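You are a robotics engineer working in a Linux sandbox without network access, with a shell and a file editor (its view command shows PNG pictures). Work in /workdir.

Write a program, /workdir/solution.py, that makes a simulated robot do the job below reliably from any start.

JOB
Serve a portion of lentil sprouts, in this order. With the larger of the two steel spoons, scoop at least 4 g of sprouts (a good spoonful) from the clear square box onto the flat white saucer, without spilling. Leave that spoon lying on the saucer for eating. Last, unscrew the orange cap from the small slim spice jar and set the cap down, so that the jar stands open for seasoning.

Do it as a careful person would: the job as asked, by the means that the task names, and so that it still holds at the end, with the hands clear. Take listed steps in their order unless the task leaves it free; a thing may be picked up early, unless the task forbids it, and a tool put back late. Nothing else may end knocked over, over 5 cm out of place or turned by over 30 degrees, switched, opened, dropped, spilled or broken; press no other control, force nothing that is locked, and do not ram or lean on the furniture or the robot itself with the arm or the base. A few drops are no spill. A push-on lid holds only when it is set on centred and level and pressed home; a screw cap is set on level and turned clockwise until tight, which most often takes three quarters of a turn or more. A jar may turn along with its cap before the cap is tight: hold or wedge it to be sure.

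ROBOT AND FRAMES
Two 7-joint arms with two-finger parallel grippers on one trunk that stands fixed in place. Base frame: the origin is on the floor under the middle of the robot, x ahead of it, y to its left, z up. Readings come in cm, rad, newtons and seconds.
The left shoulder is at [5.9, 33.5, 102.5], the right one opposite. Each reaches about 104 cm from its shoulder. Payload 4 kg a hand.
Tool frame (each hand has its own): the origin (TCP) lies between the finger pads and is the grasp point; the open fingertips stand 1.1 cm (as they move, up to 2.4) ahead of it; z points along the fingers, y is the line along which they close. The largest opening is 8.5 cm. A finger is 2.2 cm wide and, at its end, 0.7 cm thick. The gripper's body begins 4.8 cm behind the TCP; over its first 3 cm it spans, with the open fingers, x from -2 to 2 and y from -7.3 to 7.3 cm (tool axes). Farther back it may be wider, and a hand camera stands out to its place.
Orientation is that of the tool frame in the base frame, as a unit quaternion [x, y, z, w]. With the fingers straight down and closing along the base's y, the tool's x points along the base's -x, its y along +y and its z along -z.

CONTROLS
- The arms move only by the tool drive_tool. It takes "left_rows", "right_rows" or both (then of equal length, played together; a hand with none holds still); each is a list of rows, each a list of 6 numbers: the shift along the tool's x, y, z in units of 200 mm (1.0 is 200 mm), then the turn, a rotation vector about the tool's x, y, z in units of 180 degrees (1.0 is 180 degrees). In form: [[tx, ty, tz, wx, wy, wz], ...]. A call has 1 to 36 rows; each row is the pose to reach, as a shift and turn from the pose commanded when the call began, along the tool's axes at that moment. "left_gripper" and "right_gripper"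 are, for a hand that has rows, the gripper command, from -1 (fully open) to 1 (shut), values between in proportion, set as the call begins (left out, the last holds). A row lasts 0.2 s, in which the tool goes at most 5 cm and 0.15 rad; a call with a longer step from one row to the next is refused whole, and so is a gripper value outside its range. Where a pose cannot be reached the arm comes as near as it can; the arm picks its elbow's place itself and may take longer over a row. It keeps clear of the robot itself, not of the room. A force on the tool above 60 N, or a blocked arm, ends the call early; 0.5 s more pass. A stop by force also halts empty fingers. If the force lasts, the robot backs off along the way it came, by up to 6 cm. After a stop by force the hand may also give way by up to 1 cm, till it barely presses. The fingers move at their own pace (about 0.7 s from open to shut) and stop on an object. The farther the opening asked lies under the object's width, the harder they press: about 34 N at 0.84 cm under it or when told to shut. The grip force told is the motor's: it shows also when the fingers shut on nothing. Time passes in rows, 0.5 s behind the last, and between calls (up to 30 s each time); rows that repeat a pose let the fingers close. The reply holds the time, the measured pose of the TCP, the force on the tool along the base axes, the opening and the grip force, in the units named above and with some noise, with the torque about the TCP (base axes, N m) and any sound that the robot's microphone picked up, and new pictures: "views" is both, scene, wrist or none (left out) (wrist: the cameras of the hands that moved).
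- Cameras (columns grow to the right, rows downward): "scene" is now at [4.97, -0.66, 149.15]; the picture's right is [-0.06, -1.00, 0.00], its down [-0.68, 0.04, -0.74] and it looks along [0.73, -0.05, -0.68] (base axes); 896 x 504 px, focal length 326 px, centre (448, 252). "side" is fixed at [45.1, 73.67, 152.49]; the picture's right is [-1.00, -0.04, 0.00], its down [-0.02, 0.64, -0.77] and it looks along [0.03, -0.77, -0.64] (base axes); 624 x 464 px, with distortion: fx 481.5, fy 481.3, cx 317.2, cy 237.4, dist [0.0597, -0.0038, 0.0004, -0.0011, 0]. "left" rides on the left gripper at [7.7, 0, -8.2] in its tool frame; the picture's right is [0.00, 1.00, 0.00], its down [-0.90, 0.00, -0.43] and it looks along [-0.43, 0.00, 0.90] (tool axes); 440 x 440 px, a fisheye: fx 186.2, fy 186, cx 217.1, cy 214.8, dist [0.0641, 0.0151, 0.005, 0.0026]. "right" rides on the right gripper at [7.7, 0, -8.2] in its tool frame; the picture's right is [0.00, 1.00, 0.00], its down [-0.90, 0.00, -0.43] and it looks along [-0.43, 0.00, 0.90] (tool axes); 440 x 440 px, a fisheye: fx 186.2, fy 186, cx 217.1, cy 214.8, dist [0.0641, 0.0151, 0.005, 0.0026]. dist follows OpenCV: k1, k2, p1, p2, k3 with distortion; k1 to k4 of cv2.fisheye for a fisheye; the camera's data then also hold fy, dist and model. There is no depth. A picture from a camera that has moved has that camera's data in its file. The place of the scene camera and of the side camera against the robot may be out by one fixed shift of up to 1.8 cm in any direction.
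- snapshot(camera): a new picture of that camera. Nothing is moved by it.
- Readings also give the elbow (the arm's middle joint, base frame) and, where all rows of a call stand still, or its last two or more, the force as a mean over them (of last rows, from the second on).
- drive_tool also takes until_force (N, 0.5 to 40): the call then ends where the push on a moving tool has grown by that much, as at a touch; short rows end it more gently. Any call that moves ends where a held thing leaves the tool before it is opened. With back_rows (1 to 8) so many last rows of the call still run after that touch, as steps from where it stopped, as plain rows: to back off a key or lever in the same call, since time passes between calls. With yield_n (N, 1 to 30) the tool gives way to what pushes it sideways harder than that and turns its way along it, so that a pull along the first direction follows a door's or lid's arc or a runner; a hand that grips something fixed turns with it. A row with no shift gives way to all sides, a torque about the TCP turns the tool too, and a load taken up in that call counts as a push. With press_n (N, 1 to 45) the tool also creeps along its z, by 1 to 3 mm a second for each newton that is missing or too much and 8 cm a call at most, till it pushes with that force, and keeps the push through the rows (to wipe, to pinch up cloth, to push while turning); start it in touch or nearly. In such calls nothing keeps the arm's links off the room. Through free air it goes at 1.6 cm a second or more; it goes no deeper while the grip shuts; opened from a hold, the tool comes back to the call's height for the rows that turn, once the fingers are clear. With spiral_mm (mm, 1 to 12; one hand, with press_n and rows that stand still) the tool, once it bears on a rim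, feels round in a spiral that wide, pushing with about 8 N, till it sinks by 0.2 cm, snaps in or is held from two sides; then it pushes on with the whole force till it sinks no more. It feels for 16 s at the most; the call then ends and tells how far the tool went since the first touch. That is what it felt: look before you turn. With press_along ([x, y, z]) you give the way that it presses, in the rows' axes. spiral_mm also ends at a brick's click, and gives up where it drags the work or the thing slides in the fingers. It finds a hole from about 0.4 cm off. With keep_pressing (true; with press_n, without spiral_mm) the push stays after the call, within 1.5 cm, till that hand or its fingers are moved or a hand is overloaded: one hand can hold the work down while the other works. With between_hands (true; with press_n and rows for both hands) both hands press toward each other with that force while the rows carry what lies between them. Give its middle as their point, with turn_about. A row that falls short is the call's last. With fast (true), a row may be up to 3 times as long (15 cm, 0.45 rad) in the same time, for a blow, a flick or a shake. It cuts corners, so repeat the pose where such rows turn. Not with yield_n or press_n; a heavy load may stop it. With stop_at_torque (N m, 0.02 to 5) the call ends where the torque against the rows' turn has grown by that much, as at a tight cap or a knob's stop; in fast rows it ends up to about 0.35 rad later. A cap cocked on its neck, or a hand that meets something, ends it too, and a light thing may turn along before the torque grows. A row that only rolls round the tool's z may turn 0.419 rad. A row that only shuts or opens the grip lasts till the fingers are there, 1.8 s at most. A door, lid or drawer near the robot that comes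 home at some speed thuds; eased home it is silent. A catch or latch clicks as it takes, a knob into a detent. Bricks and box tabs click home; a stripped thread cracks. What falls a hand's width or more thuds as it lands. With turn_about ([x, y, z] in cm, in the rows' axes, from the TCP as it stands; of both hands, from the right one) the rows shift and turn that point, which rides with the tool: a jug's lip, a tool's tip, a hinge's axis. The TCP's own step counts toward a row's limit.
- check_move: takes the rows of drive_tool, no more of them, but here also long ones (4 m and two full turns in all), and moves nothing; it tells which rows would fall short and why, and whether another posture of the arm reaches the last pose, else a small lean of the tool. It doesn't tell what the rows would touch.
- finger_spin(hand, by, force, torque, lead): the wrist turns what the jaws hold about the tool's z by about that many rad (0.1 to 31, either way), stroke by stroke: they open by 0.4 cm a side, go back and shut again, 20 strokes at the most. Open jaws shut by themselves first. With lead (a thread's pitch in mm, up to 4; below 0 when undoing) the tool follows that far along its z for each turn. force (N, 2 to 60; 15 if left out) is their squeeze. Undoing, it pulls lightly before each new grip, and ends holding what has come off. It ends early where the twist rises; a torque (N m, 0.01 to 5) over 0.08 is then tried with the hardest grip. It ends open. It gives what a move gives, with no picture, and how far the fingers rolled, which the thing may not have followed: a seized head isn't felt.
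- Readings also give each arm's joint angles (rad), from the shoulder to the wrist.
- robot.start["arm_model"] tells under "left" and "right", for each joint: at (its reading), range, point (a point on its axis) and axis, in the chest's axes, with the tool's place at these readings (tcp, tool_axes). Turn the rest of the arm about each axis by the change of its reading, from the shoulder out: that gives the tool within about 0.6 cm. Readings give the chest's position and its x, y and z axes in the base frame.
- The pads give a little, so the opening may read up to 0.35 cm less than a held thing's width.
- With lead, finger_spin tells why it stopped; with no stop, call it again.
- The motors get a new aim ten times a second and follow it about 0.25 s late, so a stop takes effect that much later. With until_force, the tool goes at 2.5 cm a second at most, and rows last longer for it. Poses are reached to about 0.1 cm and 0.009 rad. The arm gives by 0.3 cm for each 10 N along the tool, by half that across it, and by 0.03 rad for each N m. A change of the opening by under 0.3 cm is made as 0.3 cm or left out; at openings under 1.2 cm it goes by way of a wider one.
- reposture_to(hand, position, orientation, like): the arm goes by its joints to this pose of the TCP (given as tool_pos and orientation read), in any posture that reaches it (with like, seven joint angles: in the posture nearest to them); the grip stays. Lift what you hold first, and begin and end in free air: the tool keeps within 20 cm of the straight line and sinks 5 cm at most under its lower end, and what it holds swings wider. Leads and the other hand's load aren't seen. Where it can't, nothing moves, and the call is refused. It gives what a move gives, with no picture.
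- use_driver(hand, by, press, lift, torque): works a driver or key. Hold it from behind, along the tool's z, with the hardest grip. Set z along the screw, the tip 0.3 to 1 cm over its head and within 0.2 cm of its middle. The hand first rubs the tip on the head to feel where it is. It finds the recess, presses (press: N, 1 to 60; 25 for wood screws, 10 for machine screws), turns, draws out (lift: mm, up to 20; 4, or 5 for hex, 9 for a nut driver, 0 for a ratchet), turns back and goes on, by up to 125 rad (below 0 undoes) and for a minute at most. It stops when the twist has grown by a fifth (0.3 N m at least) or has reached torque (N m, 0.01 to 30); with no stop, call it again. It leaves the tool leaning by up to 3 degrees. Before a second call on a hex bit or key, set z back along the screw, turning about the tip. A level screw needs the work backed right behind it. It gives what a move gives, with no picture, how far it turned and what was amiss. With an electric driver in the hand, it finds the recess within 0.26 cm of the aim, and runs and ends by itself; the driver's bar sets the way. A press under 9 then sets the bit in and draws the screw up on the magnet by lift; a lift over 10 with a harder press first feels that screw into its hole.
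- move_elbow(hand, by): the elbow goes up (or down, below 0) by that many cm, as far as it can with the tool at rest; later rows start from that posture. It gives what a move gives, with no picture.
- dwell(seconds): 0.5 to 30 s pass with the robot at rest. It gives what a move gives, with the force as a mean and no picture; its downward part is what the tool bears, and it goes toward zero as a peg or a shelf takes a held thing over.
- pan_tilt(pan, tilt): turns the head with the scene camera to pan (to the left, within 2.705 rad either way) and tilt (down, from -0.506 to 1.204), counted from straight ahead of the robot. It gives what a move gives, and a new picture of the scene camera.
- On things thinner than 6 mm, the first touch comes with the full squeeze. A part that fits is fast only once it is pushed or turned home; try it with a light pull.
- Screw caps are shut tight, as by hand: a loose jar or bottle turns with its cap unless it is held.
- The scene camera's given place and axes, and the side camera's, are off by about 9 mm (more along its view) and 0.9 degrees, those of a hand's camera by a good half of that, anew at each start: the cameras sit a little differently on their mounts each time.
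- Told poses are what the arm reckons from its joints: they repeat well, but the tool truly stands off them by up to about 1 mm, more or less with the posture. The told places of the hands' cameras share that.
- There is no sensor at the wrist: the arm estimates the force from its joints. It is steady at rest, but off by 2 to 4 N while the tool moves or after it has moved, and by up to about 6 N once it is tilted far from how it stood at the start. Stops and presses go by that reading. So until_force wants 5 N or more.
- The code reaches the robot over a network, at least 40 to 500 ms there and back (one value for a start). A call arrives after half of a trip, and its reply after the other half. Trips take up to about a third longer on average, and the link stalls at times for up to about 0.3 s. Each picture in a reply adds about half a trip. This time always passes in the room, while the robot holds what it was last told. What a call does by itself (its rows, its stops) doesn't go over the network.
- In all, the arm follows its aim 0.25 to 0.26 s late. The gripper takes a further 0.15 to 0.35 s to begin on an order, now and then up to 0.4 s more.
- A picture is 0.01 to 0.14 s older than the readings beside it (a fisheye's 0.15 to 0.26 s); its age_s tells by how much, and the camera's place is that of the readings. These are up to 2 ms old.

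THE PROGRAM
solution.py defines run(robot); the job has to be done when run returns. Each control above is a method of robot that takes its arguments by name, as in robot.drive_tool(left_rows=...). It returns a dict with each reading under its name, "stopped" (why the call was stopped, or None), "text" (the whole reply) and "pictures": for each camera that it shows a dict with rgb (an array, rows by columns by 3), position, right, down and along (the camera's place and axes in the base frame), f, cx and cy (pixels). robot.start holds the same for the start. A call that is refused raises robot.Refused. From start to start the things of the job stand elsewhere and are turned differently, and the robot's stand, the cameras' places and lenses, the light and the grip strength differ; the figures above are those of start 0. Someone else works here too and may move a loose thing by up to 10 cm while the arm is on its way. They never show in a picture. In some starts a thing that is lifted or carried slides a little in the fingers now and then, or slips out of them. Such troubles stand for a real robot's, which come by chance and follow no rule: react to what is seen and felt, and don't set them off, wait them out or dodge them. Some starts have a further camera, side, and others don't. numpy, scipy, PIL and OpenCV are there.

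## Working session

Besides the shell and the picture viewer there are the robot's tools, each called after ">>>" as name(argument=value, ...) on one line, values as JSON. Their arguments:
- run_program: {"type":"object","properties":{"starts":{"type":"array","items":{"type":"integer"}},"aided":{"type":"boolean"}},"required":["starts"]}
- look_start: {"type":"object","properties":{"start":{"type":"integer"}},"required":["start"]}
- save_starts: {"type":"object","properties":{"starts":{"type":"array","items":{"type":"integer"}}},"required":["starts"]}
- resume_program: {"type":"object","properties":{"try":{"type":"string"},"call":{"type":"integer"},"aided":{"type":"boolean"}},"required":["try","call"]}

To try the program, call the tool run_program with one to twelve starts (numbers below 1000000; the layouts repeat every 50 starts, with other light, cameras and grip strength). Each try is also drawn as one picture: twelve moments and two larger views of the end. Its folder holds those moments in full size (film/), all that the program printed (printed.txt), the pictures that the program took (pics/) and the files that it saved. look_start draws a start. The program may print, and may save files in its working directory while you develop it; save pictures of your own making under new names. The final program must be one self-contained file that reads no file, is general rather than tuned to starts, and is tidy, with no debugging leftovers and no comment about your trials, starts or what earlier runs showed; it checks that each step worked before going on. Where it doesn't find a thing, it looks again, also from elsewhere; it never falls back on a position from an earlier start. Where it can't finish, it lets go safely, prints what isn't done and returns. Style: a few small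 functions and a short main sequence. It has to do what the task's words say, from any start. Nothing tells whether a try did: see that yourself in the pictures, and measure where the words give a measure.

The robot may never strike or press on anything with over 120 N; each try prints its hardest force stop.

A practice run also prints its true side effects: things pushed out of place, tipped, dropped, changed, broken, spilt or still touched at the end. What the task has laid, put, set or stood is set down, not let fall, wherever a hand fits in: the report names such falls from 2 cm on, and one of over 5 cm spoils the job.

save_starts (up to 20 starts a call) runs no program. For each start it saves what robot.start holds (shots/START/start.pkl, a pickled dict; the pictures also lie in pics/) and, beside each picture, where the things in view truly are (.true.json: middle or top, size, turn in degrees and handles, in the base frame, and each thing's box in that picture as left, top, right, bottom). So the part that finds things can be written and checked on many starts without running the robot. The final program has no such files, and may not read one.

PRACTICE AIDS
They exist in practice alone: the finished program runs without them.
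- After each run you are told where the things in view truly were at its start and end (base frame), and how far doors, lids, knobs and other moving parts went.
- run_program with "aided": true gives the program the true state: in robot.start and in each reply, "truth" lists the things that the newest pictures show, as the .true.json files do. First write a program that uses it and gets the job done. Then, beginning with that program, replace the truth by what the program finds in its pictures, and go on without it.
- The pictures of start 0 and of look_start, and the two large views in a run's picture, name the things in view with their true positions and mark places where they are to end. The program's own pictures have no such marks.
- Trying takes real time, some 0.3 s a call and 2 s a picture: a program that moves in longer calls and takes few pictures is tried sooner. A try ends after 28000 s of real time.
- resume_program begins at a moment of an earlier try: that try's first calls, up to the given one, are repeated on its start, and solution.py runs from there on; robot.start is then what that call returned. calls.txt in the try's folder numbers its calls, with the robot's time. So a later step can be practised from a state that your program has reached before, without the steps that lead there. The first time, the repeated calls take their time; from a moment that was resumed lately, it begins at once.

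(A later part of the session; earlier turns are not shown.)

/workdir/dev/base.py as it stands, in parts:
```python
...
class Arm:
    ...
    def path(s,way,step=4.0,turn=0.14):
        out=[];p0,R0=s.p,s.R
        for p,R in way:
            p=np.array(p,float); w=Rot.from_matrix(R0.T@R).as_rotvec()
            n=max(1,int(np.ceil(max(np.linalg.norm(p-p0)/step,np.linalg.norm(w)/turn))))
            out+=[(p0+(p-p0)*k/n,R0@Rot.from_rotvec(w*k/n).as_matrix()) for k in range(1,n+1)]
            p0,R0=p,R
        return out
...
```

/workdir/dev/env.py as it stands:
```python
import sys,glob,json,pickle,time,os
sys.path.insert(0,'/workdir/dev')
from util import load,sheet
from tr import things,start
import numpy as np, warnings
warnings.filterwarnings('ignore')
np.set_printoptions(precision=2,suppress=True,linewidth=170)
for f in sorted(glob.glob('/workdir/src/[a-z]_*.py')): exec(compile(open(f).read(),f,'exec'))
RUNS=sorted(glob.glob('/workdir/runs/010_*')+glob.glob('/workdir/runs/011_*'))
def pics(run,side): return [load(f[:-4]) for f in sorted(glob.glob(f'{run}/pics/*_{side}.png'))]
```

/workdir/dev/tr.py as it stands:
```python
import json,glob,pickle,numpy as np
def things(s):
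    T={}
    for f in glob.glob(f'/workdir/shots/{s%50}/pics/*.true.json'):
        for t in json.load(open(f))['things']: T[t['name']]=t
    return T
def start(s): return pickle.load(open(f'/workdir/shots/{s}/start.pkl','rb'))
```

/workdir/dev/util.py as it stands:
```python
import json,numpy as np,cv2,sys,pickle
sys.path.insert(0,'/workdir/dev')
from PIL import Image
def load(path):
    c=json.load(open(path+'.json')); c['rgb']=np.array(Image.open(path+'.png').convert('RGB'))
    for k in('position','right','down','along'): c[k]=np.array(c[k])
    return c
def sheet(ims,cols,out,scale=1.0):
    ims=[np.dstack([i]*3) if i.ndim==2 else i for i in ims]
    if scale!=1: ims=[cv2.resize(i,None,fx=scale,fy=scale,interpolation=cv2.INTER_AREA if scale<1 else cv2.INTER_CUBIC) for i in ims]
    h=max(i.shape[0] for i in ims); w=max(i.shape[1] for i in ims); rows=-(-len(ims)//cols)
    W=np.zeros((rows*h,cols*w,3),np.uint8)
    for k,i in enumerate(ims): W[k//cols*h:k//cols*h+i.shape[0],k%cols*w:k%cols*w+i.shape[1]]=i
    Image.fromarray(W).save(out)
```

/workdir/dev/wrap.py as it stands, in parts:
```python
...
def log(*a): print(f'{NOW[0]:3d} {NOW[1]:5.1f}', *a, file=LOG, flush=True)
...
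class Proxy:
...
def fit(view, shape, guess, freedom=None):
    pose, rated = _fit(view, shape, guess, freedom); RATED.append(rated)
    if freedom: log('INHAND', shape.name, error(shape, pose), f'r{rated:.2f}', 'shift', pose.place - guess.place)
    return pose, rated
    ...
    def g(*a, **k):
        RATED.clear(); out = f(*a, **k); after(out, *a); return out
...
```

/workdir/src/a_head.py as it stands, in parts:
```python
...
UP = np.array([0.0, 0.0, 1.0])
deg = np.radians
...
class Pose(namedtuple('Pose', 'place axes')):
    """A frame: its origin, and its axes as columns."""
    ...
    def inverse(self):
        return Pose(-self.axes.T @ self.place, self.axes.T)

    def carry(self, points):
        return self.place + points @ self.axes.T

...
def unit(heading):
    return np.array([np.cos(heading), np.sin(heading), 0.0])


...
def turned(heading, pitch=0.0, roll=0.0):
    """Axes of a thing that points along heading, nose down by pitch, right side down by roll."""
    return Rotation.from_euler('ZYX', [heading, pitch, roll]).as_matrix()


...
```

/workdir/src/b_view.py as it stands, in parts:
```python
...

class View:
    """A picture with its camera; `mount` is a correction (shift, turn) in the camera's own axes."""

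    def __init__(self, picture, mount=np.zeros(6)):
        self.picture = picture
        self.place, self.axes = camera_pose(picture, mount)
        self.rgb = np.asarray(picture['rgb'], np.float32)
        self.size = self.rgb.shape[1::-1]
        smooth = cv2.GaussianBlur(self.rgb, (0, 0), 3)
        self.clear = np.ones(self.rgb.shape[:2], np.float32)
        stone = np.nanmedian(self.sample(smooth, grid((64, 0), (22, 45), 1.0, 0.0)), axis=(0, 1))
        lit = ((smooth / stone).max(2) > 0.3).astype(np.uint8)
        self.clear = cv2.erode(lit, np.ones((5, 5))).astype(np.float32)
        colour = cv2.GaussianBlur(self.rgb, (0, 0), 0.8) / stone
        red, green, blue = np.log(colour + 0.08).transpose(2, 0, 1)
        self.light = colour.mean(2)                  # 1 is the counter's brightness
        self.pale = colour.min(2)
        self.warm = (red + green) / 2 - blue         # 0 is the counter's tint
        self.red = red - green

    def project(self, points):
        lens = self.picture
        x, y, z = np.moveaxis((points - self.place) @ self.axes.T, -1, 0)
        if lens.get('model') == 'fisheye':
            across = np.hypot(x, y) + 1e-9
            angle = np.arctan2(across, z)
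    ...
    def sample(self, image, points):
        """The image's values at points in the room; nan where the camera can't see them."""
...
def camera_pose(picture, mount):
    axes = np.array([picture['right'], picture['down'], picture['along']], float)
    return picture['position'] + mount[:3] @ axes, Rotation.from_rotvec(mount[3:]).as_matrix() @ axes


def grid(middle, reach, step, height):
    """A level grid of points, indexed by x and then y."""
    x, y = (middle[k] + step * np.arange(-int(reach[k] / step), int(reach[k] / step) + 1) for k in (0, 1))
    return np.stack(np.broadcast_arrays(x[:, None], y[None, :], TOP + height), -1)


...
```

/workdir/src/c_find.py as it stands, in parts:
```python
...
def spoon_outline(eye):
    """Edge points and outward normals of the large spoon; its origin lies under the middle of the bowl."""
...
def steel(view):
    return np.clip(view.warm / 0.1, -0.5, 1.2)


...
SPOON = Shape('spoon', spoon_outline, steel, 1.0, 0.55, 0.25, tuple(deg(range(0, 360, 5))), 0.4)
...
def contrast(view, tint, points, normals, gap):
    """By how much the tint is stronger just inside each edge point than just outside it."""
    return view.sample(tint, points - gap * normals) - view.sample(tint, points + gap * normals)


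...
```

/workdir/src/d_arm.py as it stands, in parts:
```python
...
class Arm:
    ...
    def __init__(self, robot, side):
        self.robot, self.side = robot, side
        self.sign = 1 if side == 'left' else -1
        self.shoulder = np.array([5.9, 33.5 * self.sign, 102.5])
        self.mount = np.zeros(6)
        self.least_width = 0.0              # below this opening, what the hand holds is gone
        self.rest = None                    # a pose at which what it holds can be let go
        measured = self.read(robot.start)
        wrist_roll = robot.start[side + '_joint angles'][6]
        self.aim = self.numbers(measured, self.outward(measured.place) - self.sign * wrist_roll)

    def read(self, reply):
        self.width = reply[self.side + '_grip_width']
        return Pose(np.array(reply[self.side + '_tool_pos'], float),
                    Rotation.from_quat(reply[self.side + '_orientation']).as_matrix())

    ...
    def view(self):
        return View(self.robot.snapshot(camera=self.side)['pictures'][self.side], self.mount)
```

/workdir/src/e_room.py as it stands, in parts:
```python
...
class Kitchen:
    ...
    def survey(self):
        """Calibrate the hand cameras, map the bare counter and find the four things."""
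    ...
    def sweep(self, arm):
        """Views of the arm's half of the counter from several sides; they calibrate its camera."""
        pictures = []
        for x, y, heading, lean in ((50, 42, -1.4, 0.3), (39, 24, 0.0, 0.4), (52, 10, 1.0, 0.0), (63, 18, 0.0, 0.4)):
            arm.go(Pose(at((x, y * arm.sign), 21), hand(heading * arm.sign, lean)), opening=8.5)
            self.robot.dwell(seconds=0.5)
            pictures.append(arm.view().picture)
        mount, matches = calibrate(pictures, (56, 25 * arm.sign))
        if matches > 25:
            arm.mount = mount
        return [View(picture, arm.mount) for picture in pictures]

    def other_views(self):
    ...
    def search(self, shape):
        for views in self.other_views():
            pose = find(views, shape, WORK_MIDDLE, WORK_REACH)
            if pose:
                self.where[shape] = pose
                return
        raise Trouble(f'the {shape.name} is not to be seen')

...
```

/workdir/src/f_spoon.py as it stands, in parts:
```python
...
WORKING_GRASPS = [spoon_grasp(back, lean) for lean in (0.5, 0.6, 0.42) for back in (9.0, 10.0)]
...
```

View /tmp/a.png

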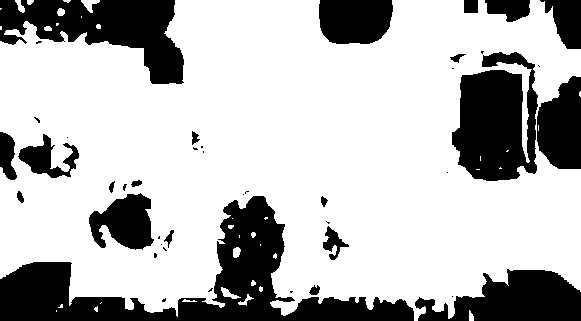

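```bash
cd /workdir/dev && grep -c check_move ../runs/017_start13/calls.txt; sed -n 27,33p ../runs/017_start13/calls.txt; cat > /tmp/s.py <<'E'
import sys; sys.path.insert(0,'/workdir/dev')
from t_plan import *
ims=[]
for n in (4,33):
    run=f'/workdir/runs/017_start{n}'; S=pickle.load(open(run+'/survey.pkl','rb')); g=Pose(*S['where']['spoon'])
    v=View(pics(run,'right')[5],S['right']); pts,nr=spoon_outline(0)
    c=contrast(v,steel(v),g.carry(pts),nr@g.axes.T,0.4); print(n,c.round(1),fit(v,SPOON,g)[1])
    im=np.dstack([np.clip(128+v.warm*700,0,255)]*3).astype(np.uint8); im[v.clear==0]=(0,0,90); rgb=v.rgb.astype(np.uint8)
    u,w=v.project(g.carry(pts))
    for a,b in zip(u,w): im[int(b),int(a)]=(255,0,0)
    ims+=[rgb[90:310,130:310],im[90:310,130:310]]
sheet(ims,4,'/tmp/a.png',1.8)
E
python3 /tmp/s.py
```

```text
2
27 46.7 s dwell
28 46.8 s snapshot
29 58.6 s check_move
30 65.2 s drive_tool
31 65.3 s snapshot
32 66.5 s snapshot
33 69.0 s drive_tool
4 [0.3 0.  0.  0.  0.  0.  0.  0.  0.  0.  0.  0.  0.  0.  0.  0.  0.  0.1 0.7 0.  0.  0.  0.  0.  0.  0.  0.  0.  0.  0.  0.  0.  0.  0.  0.  0.  0.  0.  0.  0.  0.  0.
 0.  0.  0.  0.  0. ] 0.0
33 [-0.4 -0.1  0.2  0.   0.   0.2  0.5  0.   0.   0.   0.   0.   0.2  0.2  0.9  0.7  0.4  0.5  0.1  0.   0.   0.  -0.   0.8  0.2  0.3  0.2  0.2  0.2  0.2  0.   0.1  0.
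  0.2  0.2  0.1  0.3  0.   0.   0.   0.3  0.2  0.3  0.2  0.2  0.   0. ] 0.03898056596517563
```

View /tmp/a.png

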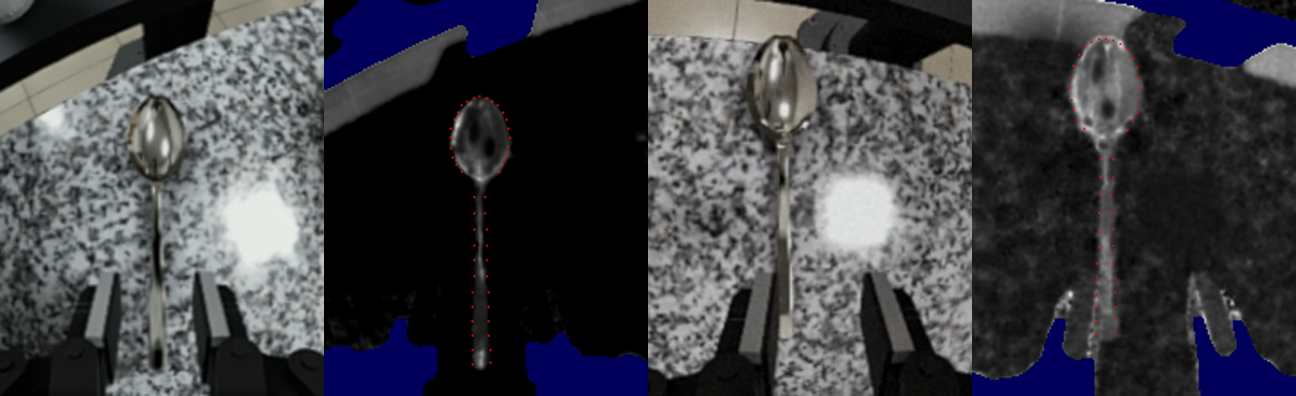

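```bash
cd /workdir && grep -e LOOK -e PLAN runs/017_start13/log.txt | cut -c1-140 | head -5; python3 - <<'E'
import sys; sys.path.insert(0,'dev')
open('dev/ed.py','w').write('''def sub(p, old, new):
    p='/workdir/'+p; s=open(p).read(); assert s.count(old)==1,(p,old,s.count(old)); open(p,'w').write(s.replace(old,new))
def between(p, a, b, new):
    p='/workdir/'+p; s=open(p).read(); i=s.index(a); j=s.index(b,i) if b else len(s); open(p,'w').write(s[:i]+new+s[j:])
''')
from ed import *
between('src/b_view.py','class View:','        colour = cv2','''class View:
    """A picture with its camera.

    `mount` is a correction (shift, turn) in the camera's own axes, `stone` the counter's colour in that camera.
    """

    def __init__(self, picture, mount=np.zeros(6), stone=None):
        self.picture = picture
        self.place, self.axes = camera_pose(picture, mount)
        self.rgb = np.asarray(picture['rgb'], np.float32)
        smooth = cv2.GaussianBlur(self.rgb, (0, 0), 3)
        self.clear = np.ones(self.rgb.shape[:2], np.float32)
        if stone is None:
            stone = np.nanmedian(self.sample(smooth, grid((64, 0), (22, 45), 1.0, 0.0)), axis=(0, 1))
        self.stone = stone
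        lit = ((smooth / stone).max(2) > 0.3).astype(np.uint8)
        self.clear = cv2.erode(lit, np.ones((5, 5))).astype(np.float32)      # not the black fingers or the lens's rim
''')
sub('src/d_arm.py','        self.mount = np.zeros(6)\n','        self.mount, self.stone = np.zeros(6), None\n')
sub('src/d_arm.py',"[self.side], self.mount)","[self.side], self.mount, self.stone)")
sub('src/e_room.py',"""        return [View(picture, arm.mount) for picture in pictures]
""","""        arm.stone = np.mean([View(picture).stone for picture in pictures], axis=0)
        return [View(picture, arm.mount, arm.stone) for picture in pictures]
""")
E
cat > dev/t_roll.py <<'E'
from env import *
import re
def mount(run,side='right'): return pickle.load(open(run+'/survey.pkl','rb'))[side]
def stone(run,side='right'): return np.mean([View(p).stone for p in pics(run,side)[1:5]],axis=0)
def logged(run,tags,side='right'):
    """pictures of a hand paired with the log line that follows each"""
    L=open(run+'/log.txt').read().split('\n'); nxt=[L[i+1] for i,l in enumerate(L) if 'VIEW '+side in l]
    P=pics(run,side)[1:]; assert len(P)==len(nxt),(len(P),len(nxt)); return [(p,l) for p,l in zip(P,nxt) if re.search(tags,l)]
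def truepose(l):
    m=re.search(r'true \[(.*?)\] y(\S+) t(\d+)',l); c=np.array(eval(m[1])); y=deg(float(m[2]))
    return Pose(c+6.5*unit(y)-0.9*UP,turned(y)),int(m[3])
if __name__=='__main__':
  for run in sorted(glob.glob('/workdir/runs/'+sys.argv[1]+'*')):
    o=run[-7:]; st=stone(run)
    for p,l in logged(run,'(LOOK|INHAND) spoon')[:8]:
        g,t=truepose(l); o+=' %.0f/%.0f'%tuple(100*fit(View(p,mount(run),s),SPOON,g)[1] for s in (None,st))
    print(o)
E
cd dev; python3 t_roll.py 017
```

```text
 28  46.7 PLAN spoon [-8.94  0.    2.58] [ 0.25 -0.   -0.97] (array([54., -8., 90.]), 28)
 30  65.2 LOOK spoon off inf true [50.2, -8.1, 90.9] y-171.0 t0 err [ 0.27 -0.28  0.  ] 0deg r0.10 n7 
 31  65.2 LOOK spoon off inf true [50.2, -8.1, 90.9] y-171.0 t0 err [ 0.27 -0.28  0.  ] 0deg r0.16 n7 
 33  69.0 LOOK spoon off inf true [50.2, -8.1, 90.9] y-171.0 t0 err [ 0.27 -0.28  0.  ] 0deg r0.25 n7 
 34  69.0 PLAN spoon [-8.94  0.    2.58] [ 0.25 -0.   -0.97] (array([ 54., -12.,  90.]), 24)
_start1 98/102 103/102 112/109 90/85
start10 59/74 75/88 41/87 97/93 91/83 73/81 96/78
start13 8/77 18/81 26/68 23/87 21/85 31/81
_start2 71/84 94/90 84/73 75/87
start23 98/98 96/100 88/93 103/101 90/91 113/111 98/96
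start28 89/90 71/65 119/116 107/111 114/119 78/77 89/85 96/95
start33 5/73 7/71 3/71 25/47 16/47 0/71 17/51 19/55
_start4 0/92 0/90 27/80 0/98 0/100 40/85 0/97 0/98
_start5 65/62 63/56 82/75 60/67
_start6 99/111 111/106 93/91 99/97 87/95 87/90 104/100
_start7 83/75 93/74 73/95 55/0
_start8 104/100 106/97 109/95 57/0
```

```bash
cd /workdir && grep SEARCH runs/017_start13/log.txt | cut -c1-140; for n in 28 10; do grep -e 'spoon' -e 'TROUBLE the r' runs/017_start$n/log.txt | grep -v -e END -e SURVEY | awk '{k=$0; sub(/ err.*/,"",k); sub(/.*true/,"",k); if(k!=p)print; p=k}' | head -12| sed 's/off [0-9.]* true//; s/ r[0-9.]* n[0-9]//' | cut -c1-110; done; for d in runs/017_*; do echo -n "${d#*start}: "; grep GRAMS $d/log.txt | awk '{printf "%s ", $6}'; grep 'held \[' $d/log.txt | sed 's/.*held//' | sed -n '1p;$p' | tr '\n' ' '; echo; done
```

```text
 34  69.0 SEARCH spoon true [50.2, -8.1, 90.9] y-171.0 t0 err [-2.24  1.17  0.  ] 1deg
 40  78.5 SEARCH spoon true [50.2, -8.1, 90.9] y-171.0 t0 err [21.3  69.34  0.  ] 25deg
 28  53.1 PLAN spoon [-9.97  0.    2.63] [ 0.48 -0.   -0.88] None
 30  66.9 LOOK spoon  [65.0, -16.0, 90.9] y18.0 t0 err [-0.18 -0.07  0.  ] -0deg 
 32  69.0 LOOK spoon  [71.0, -19.2, 90.9] y18.0 t14 err [-0.34 -0.05  0.  ] 1deg 
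 33  71.9 PLAN spoon [-9.97  0.    2.63] [ 0.48 -0.   -0.88] None
 35  73.4 LOOK spoon  [71.0, -19.2, 90.9] y18.0 t14 err [-0.2  0.   0. ] 0deg 
 41  80.8 TROUBLE the right hand has lost what it held
 46  90.0 PLAN spoon [-9.97  0.    2.63] [ 0.48 -0.   -0.88] None
 48  93.9 LOOK spoon  [70.2, -20.0, 90.9] y13.0 t4 err [-0.15 -0.07  0.  ] -1deg 
 48  93.9 PLAN spoon [-9.97  0.    2.63] [ 0.48 -0.   -0.88] None
 50  95.9 LOOK spoon  [70.2, -20.0, 90.9] y13.0 t4 err [-0.04 -0.    0.  ] -1deg 
 56 103.5 TROUBLE the right hand has lost what it held
 61 112.5 PLAN spoon [-9.97  0.    2.63] [ 0.48 -0.   -0.88] None
 28  47.9 PLAN spoon [-7.   -0.39  2.75] [ 0.    0.2  -0.98] (array([ 70., -24.,  90.]), 8)
 30  78.3 LOOK spoon  [76.8, -22.8, 90.9] y-102.0 t0 err [-0. -0.  0.] 0deg 
 42  98.5 PLAN spoon [-9.97  0.    2.63] [ 0.48 -0.   -0.88] None
 44 100.2 LOOK spoon  [63.7, -25.0, 90.9] y6.0 t0 err [-0.07  0.1   0.  ] -0deg 
 51 107.1 INHAND spoon true [63.7, -25.0, 99.8] y6.0 t1 err [-0.14  0.14  0.1 ] -2deg r0.90 shift [-0.09 -0.  
138 256.3 TROUBLE the right hand has lost what it held
139 257.8 TROUBLE the right hand was stopped: stopped in row 5 (right hand): the force on the tool passed its 
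141 261.5 TROUBLE the right hand was stopped: out of reach
142 263.2 TROUBLE the right hand was stopped: stopped in row 5 (left hand): the arm was blocked (hand on the o
150 279.0 TROUBLE the right hand was stopped: out of reach
159 296.5 TROUBLE the right hand was stopped: out of reach
1: 13.7 9.0  [2.33 0.   3.33] t10  [2.26 0.09 3.4 ] t8 
10: 10.5 20.6 6.5  [2.27 0.01 3.33] t10  [0.37 0.04 3.23] t18 
13: 
2: 15.7 5.5  [ 1.82 -0.    3.37] t14  [ 1.15 -0.04  3.4 ] t16 
23: 15.0 9.4  [ 2.5  -0.06  3.39] t10  [ 2.44 -0.08  3.58] t10 
28: 10.1 22.2 9.9  [ 2.27 -0.05  3.32] t10  [ 1.37 -0.09  3.5 ] t17 
33: 
4: 
5: 11.4 17.1 11.1  [2.12 0.03 3.33] t10  [2.04 0.04 3.29] t9 
6: 13.3 8.6  [ 2.45 -0.04  3.41] t11  [ 2.41 -0.1   3.38] t9 
7: 12.1 3.5  [2.3  0.04 3.35] t10  [2.06 0.01 3.35] t11 
8: 15.5 8.7  [ 2.34 -0.02  2.97] t11  [2.3  0.09 3.16] t10 
```

```bash
cd /workdir/dev && cat > /tmp/s.py <<'E'
import sys; sys.path.insert(0,'/workdir/dev')
from t_roll import *
CAM=Pose(np.array([7.7,0,-8.2]),np.array([[0,1,0],[-.90,0,-.43],[-.43,0,.90]]).T)
for n in (10,28,2,1,23):
    run=f'/workdir/runs/017_start{n}'; st=stone(run); L=logged(run,r'held \[')
    for p,l in [L[0],L[len(L)//2],L[-2],L[-1]]:
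        v=View(p,mount(run),st); tool=Pose(np.array(p['position']),np.array([p['right'],p['down'],p['along']]).T)@CAM.inverse()
        tool=Pose(tool.place,Rotation.from_matrix(tool.axes).as_matrix())
        g=tool@WORKING_GRASPS[0].inverse(); o=f"{n} true {l.split('held')[1]}"
        for fr in ([.8,.4,0,0,0,.05],[.8,.3,.6,0,0,.04],[.8,.3,.6,0,.08,.04]):
            q,r=fit(v,SPOON,g,fr); d=g.inverse()@q; o+=f' | {d.place[[0,2]].round(1)} t{np.degrees(-np.arcsin(q.axes[2,0])):.0f} r{r:.1f}'
        print(o)
E
python3 /tmp/s.py; for n in 7 28; do awk '/PLAN saucer/{print $2; exit}' ../runs/017_start$n/log.txt | while read t; do grep " $t s drive" ../runs/017_start$n/calls.txt; done; done
```

```text
10 true  [2.27 0.01 3.33] t10 | [1. 0.] t10 r0.2 | [0.6 0.5] t10 r0.2 | [0.9 0.3] t17 r0.2
10 true  [2.11 0.03 3.39] t3 | [-0.5  0. ] t-4 r1.0 | [-0.5  0. ] t-4 r1.0 | [-0.5 -0.1] t-7 r0.8
10 true  [0.23 0.07 3.29] t23 | [-0.2  0. ] t8 r0.1 | [ 0.  -1.1] t8 r0.0 | [-0.1 -1.1] t10 r0.0
10 true  [0.37 0.04 3.23] t18 | [-0.8  0. ] t8 r0.1 | [-0.7 -0.5] t8 r0.1 | [-1.8 -1.3] t16 r0.3
28 true  [ 2.27 -0.05  3.32] t10 | [0.5 0. ] t10 r0.1 | [0.9 0.2] t10 r0.1 | [ 1.3 -0. ] t14 r0.2
28 true  [1.82 0.02 3.5 ] t46 | [-0.5  0. ] t41 r0.0 | [-0.7  0.4] t41 r0.0 | [-1.2  0.7] t37 r-0.1
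28 true  [ 1.4  -0.08  3.51] t17 | [ 0.6 -0. ] t8 r0.1 | [-1.  -0.8] t8 r0.2 | [-1.1 -0.7] t9 r0.2
28 true  [ 1.37 -0.09  3.5 ] t17 | [-0.2 -0. ] t8 r0.1 | [ 0.3 -0.4] t8 r0.2 | [ 0.1 -0. ] t11 r0.2
2 true  [ 1.82 -0.    3.37] t14 | [ 0.7 -0. ] t10 r0.1 | [0.7 0. ] t10 r0.1 | [0.3 0.8] t3 r0.2
2 true  [ 1.52 -0.04  3.4 ] t3 | [-1.2  0. ] t-8 r1.0 | [-0.8 -0.6] t-8 r1.0 | [-0.8 -0.6] t-3 r1.0
2 true  [ 1.18 -0.03  3.41] t16 | [-1.4 -0. ] t8 r0.2 | [-1.3 -1.2] t8 r0.2 | [-1.  -0.2] t4 r0.2
2 true  [ 1.15 -0.04  3.4 ] t16 | [0.3 0. ] t8 r0.2 | [ 0.5 -0.4] t8 r0.1 | [ 0.6 -0.6] t7 r0.1
1 true  [2.33 0.   3.33] t10 | [0.4 0. ] t10 r0.1 | [ 0.5 -0.3] t10 r0.2 | [ 0.9 -0.8] t9 r0.1
1 true  [2.32 0.07 3.37] t8 | [ 0.2 -0. ] t-8 r1.0 | [-0.1  0.4] t-8 r1.1 | [0.1 0.4] t-15 r1.0
1 true  [2.34 0.05 3.32] t8 | [0. 0.] t8 r0.8 | [-0.5  0.6] t8 r0.6 | [-0.2  0.2] t4 r0.8
1 true  [2.26 0.09 3.4 ] t8 | [-0.1  0. ] t8 r0.9 | [-0.5  0.5] t8 r0.7 | [-0.4  0.4] t6 r0.9
23 true  [ 2.5  -0.06  3.39] t10 | [1.5 0. ] t10 r0.2 | [0.9 0.6] t10 r0.2 | [0.8 0.7] t8 r0.2
23 true  [ 2.41 -0.15  3.55] t7 | [ 0.2 -0. ] t-8 r1.0 | [0.1 0.1] t-8 r1.0 | [ 0.3 -0.1] t-15 r1.0
23 true  [ 2.47 -0.07  3.59] t10 | [-0.2  0. ] t8 r0.5 | [ 0.1 -0.3] t8 r0.5 | [ 0.1 -0.4] t6 r0.6
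23 true  [ 2.44 -0.08  3.58] t10 | [-0.3  0. ] t8 r0.4 | [ 0.1 -0.3] t8 r0.5 | [ 0.  -0.3] t9 r0.5
46 84.9 s drive_tool
83 139.5 s drive_tool
```

```bash
cd /workdir && printf 'def run(robot):\n    robot.dwell(seconds=0.5)\n' > solution.py
```

```text
(no output)
```

>>> resume_program(try="017_start28", call=83)

```text
start 28: the program ran to its end; ended at 141 s after 1 calls; force stops 0; side effects: spilled 7 ml or g; spoon is still touched; something was spilt; picture: runs/018_start28/film.png
truly, at the start (base frame, cm): spoon middle [65.0, -16.0, 90.9], turned 18.0 degrees; sprout box middle [48.0, 3.0, 93.3], turned -90.0 degrees; saucer middle [53.5, 25.9, 90.9], turned -129.0 degrees; spice jar middle [61.0, 11.0, 95.0], turned 4.0 degrees; lid middle [61.0, 11.0, 99.4], turned 4.0 degrees; tumbler middle [67.0, 45.0, 94.6], turned -90.0 degrees; kitchen scale tare button middle [68.9, -43.7, 91.9], slid to -0.0 (shut 0.0, open 0.2)
truly, at the end (base frame, cm): spoon middle [44.5, -0.3, 99.4], turned 44.0 degrees; sprout box middle [48.0, 3.0, 93.3], turned -90.0 degrees; saucer middle [53.5, 25.9, 90.9], turned -129.0 degrees; spice jar middle [61.0, 11.0, 95.0], turned 4.0 degrees; lid middle [61.0, 11.0, 99.4], turned 4.0 degrees; tumbler middle [67.0, 45.0, 94.6], turned -90.0 degrees; teaspoon middle [65.0, 55.0, 90.7], turned 10.0 degrees
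truly, parts that move: kitchen scale tare button slides from 0 (shut) to 2 (open) mm: -0 at the start, -0 to -0 on the way, -0 at the end; mill head turns from 0 (shut) to 360 (open) degrees: 0 at the start, 0 to 0 on the way, 0 at the end; top counter drawer slides from 0 (shut) to 475 (open) mm: 0 at the start, 0 to 0 on the way, 0 at the end; dial turns from 0 (shut) to 355 (open) degrees: 0 at the start, 0 to 0 on the way, 0 at the end
```

>>> resume_program(try="017_start7", call=46)

```text
start 7: the simulator could not run this start; take another
```

```bash
cd /workdir/dev && cat > /tmp/s.py <<'E'
import sys; sys.path.insert(0,'/workdir/dev')
from t_roll import *
a=[];b=[]
for n in (10,28,5,2,7,8):
    run=f'/workdir/runs/017_start{n}'; L=logged(run,'GRAMS')
    a.append(L[0][0]['rgb'][70:270,130:350]); b.append(L[-1][0]['rgb'][90:290,110:330])
sheet(a+b,6,'/tmp/a.png',1.05)
E
python3 /tmp/s.py
```

```text
(no output)
```

View /tmp/a.png

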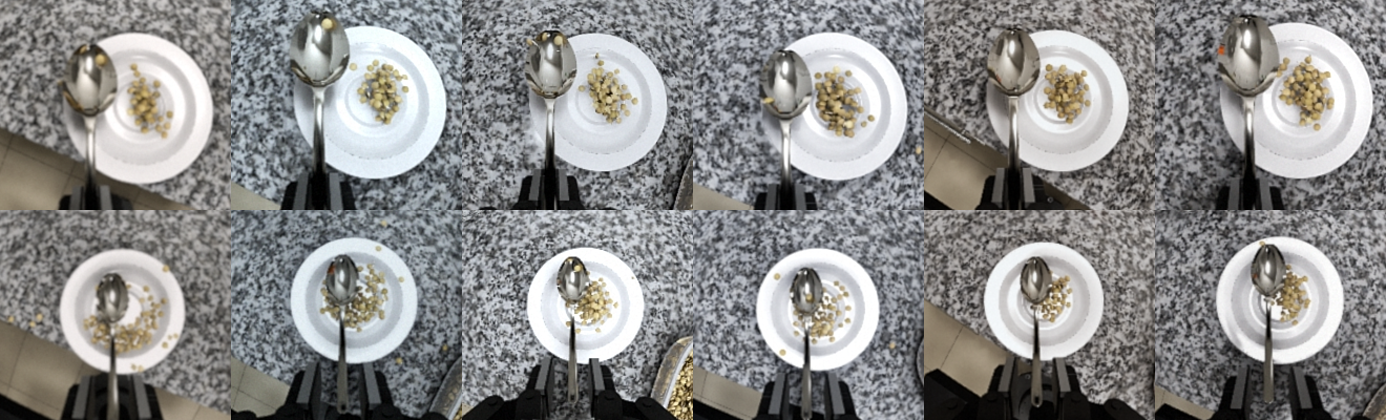

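```bash
cd /workdir/dev && cat > /tmp/s.py <<'E'
import sys; sys.path.insert(0,'/workdir/dev')
from t_roll import *
a=[];b=[]
for n in (10,28,5,2,7,8,1,23):
    run=f'/workdir/runs/017_start{n}'; L=logged(run,'LOOK saucer')
    a.append(L[0][0]['rgb'][70:230,170:270])
sheet(a,8,'/tmp/a.png',1.7)
E
python3 /tmp/s.py; for n in 10 28 2 7 5; do awk '/GRAMS/{buf=""} {buf=buf"\n"$0} /PLAN jar/{print last; exit} /go r/&&/touch|force|grown/{last=$0}' ../runs/017_start$n/log.txt | cut -c1-200; done
```

```text
 39  94.3   go r 10 [ 63.04 -25.33  92.78] w 0.86 F [-2. -1.  2.] Tz 0.07 q [-0.    1.25  0.04] el 133 stopped in row 10 (right hand): the force on the tool changed by as much as was asked; the comman
```

View /tmp/a.png

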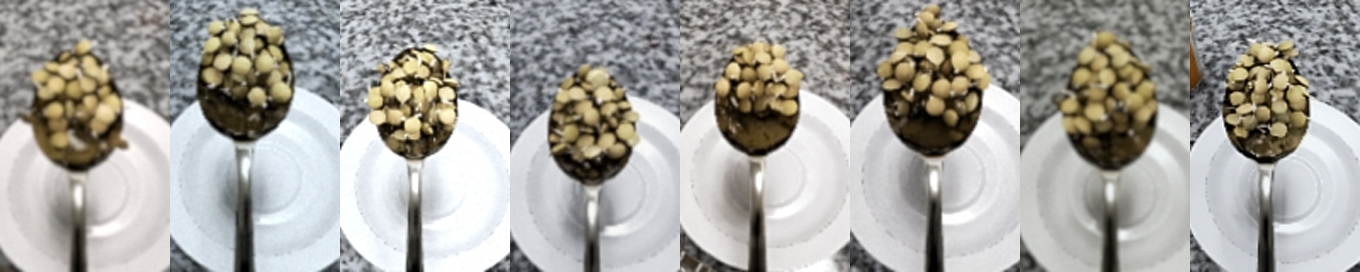

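```bash
cd /workdir/dev && cat > /tmp/s.py <<'E'
import sys; sys.path.insert(0,'/workdir/dev')
from t_roll import *
a=[];b=[]
for n in (28,5,2,7,8,23):
    run=f'/workdir/runs/017_start{n}'
    a.append(pics(run,'left')[-1]['rgb'][60:300,100:340]); b.append(pics(run,'right')[-1]['rgb'][100:340,100:340])
sheet(a+b,6,'/tmp/a.png',0.9)
E
python3 /tmp/s.py; tail -16 ../runs/017_start5/log.txt | grep 'go ' | sed 's/ q \[.*\] el/ el/' | cut -c1-120
```

```text
111 218.6   go l 11 [43.97 30.01 94.07] w 3.84 F [2. 1. 2.] Tz 0.27 el 143  
112 221.0   go l 10 [43.99 30.02 92.3 ] w 3.84 F [-1.  2.  3.] Tz 0.11 el 142 stopped in row 9 (left hand): the force on
113 222.6   go l 3 [44.   30.02 92.3 ] w 5.57 F [-0.  2.  2.] Tz 0.11 el 142  
114 223.9   go l 4 [43.97 30.01 96.26] w 5.57 F [-0.  0.  1.] Tz 0.03 el 143  
116 225.7   go l 5 [ 43.95  30.02 106.01] w 5.57 F [-1.  1.  2.] Tz 0.1 el 144  
117 230.1   go l 19 [ 30.02  50.04 114.  ] w 5.57 F [ 0. -2.  2.] Tz 0.17 el 144  
118 232.4   go r 9 [ 71.68  -7.19 103.22] w 4.24 F [-1.  1. -1.] Tz -0.09 el 131  
119 234.0   go r 5 [71.61 -7.1  95.97] w 4.24 F [-1.  1.  1.] Tz -0.21 el 126  
120 236.5   go r 10 [71.64 -7.12 94.24] w 4.24 F [-1.  2.  2.] Tz -0.06 el 125 stopped in row 10 (right hand): the force
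121 238.1   go r 3 [71.64 -7.12 94.24] w 5.97 F [-1.  2.  2.] Tz -0.03 el 125  
122 239.5   go r 4 [71.64 -7.12 98.26] w 5.97 F [-2.  1. -1.] Tz -0.09 el 128  
123 241.2   go r 6 [ 67.85 -13.25 103.03] w 5.97 F [0. 2. 0.] Tz -0.11 el 131  
125 242.8   go r 4 [ 67.85 -13.2  110.01] w 5.97 F [-1.  1. -1.] Tz -0.08 el 135  
```

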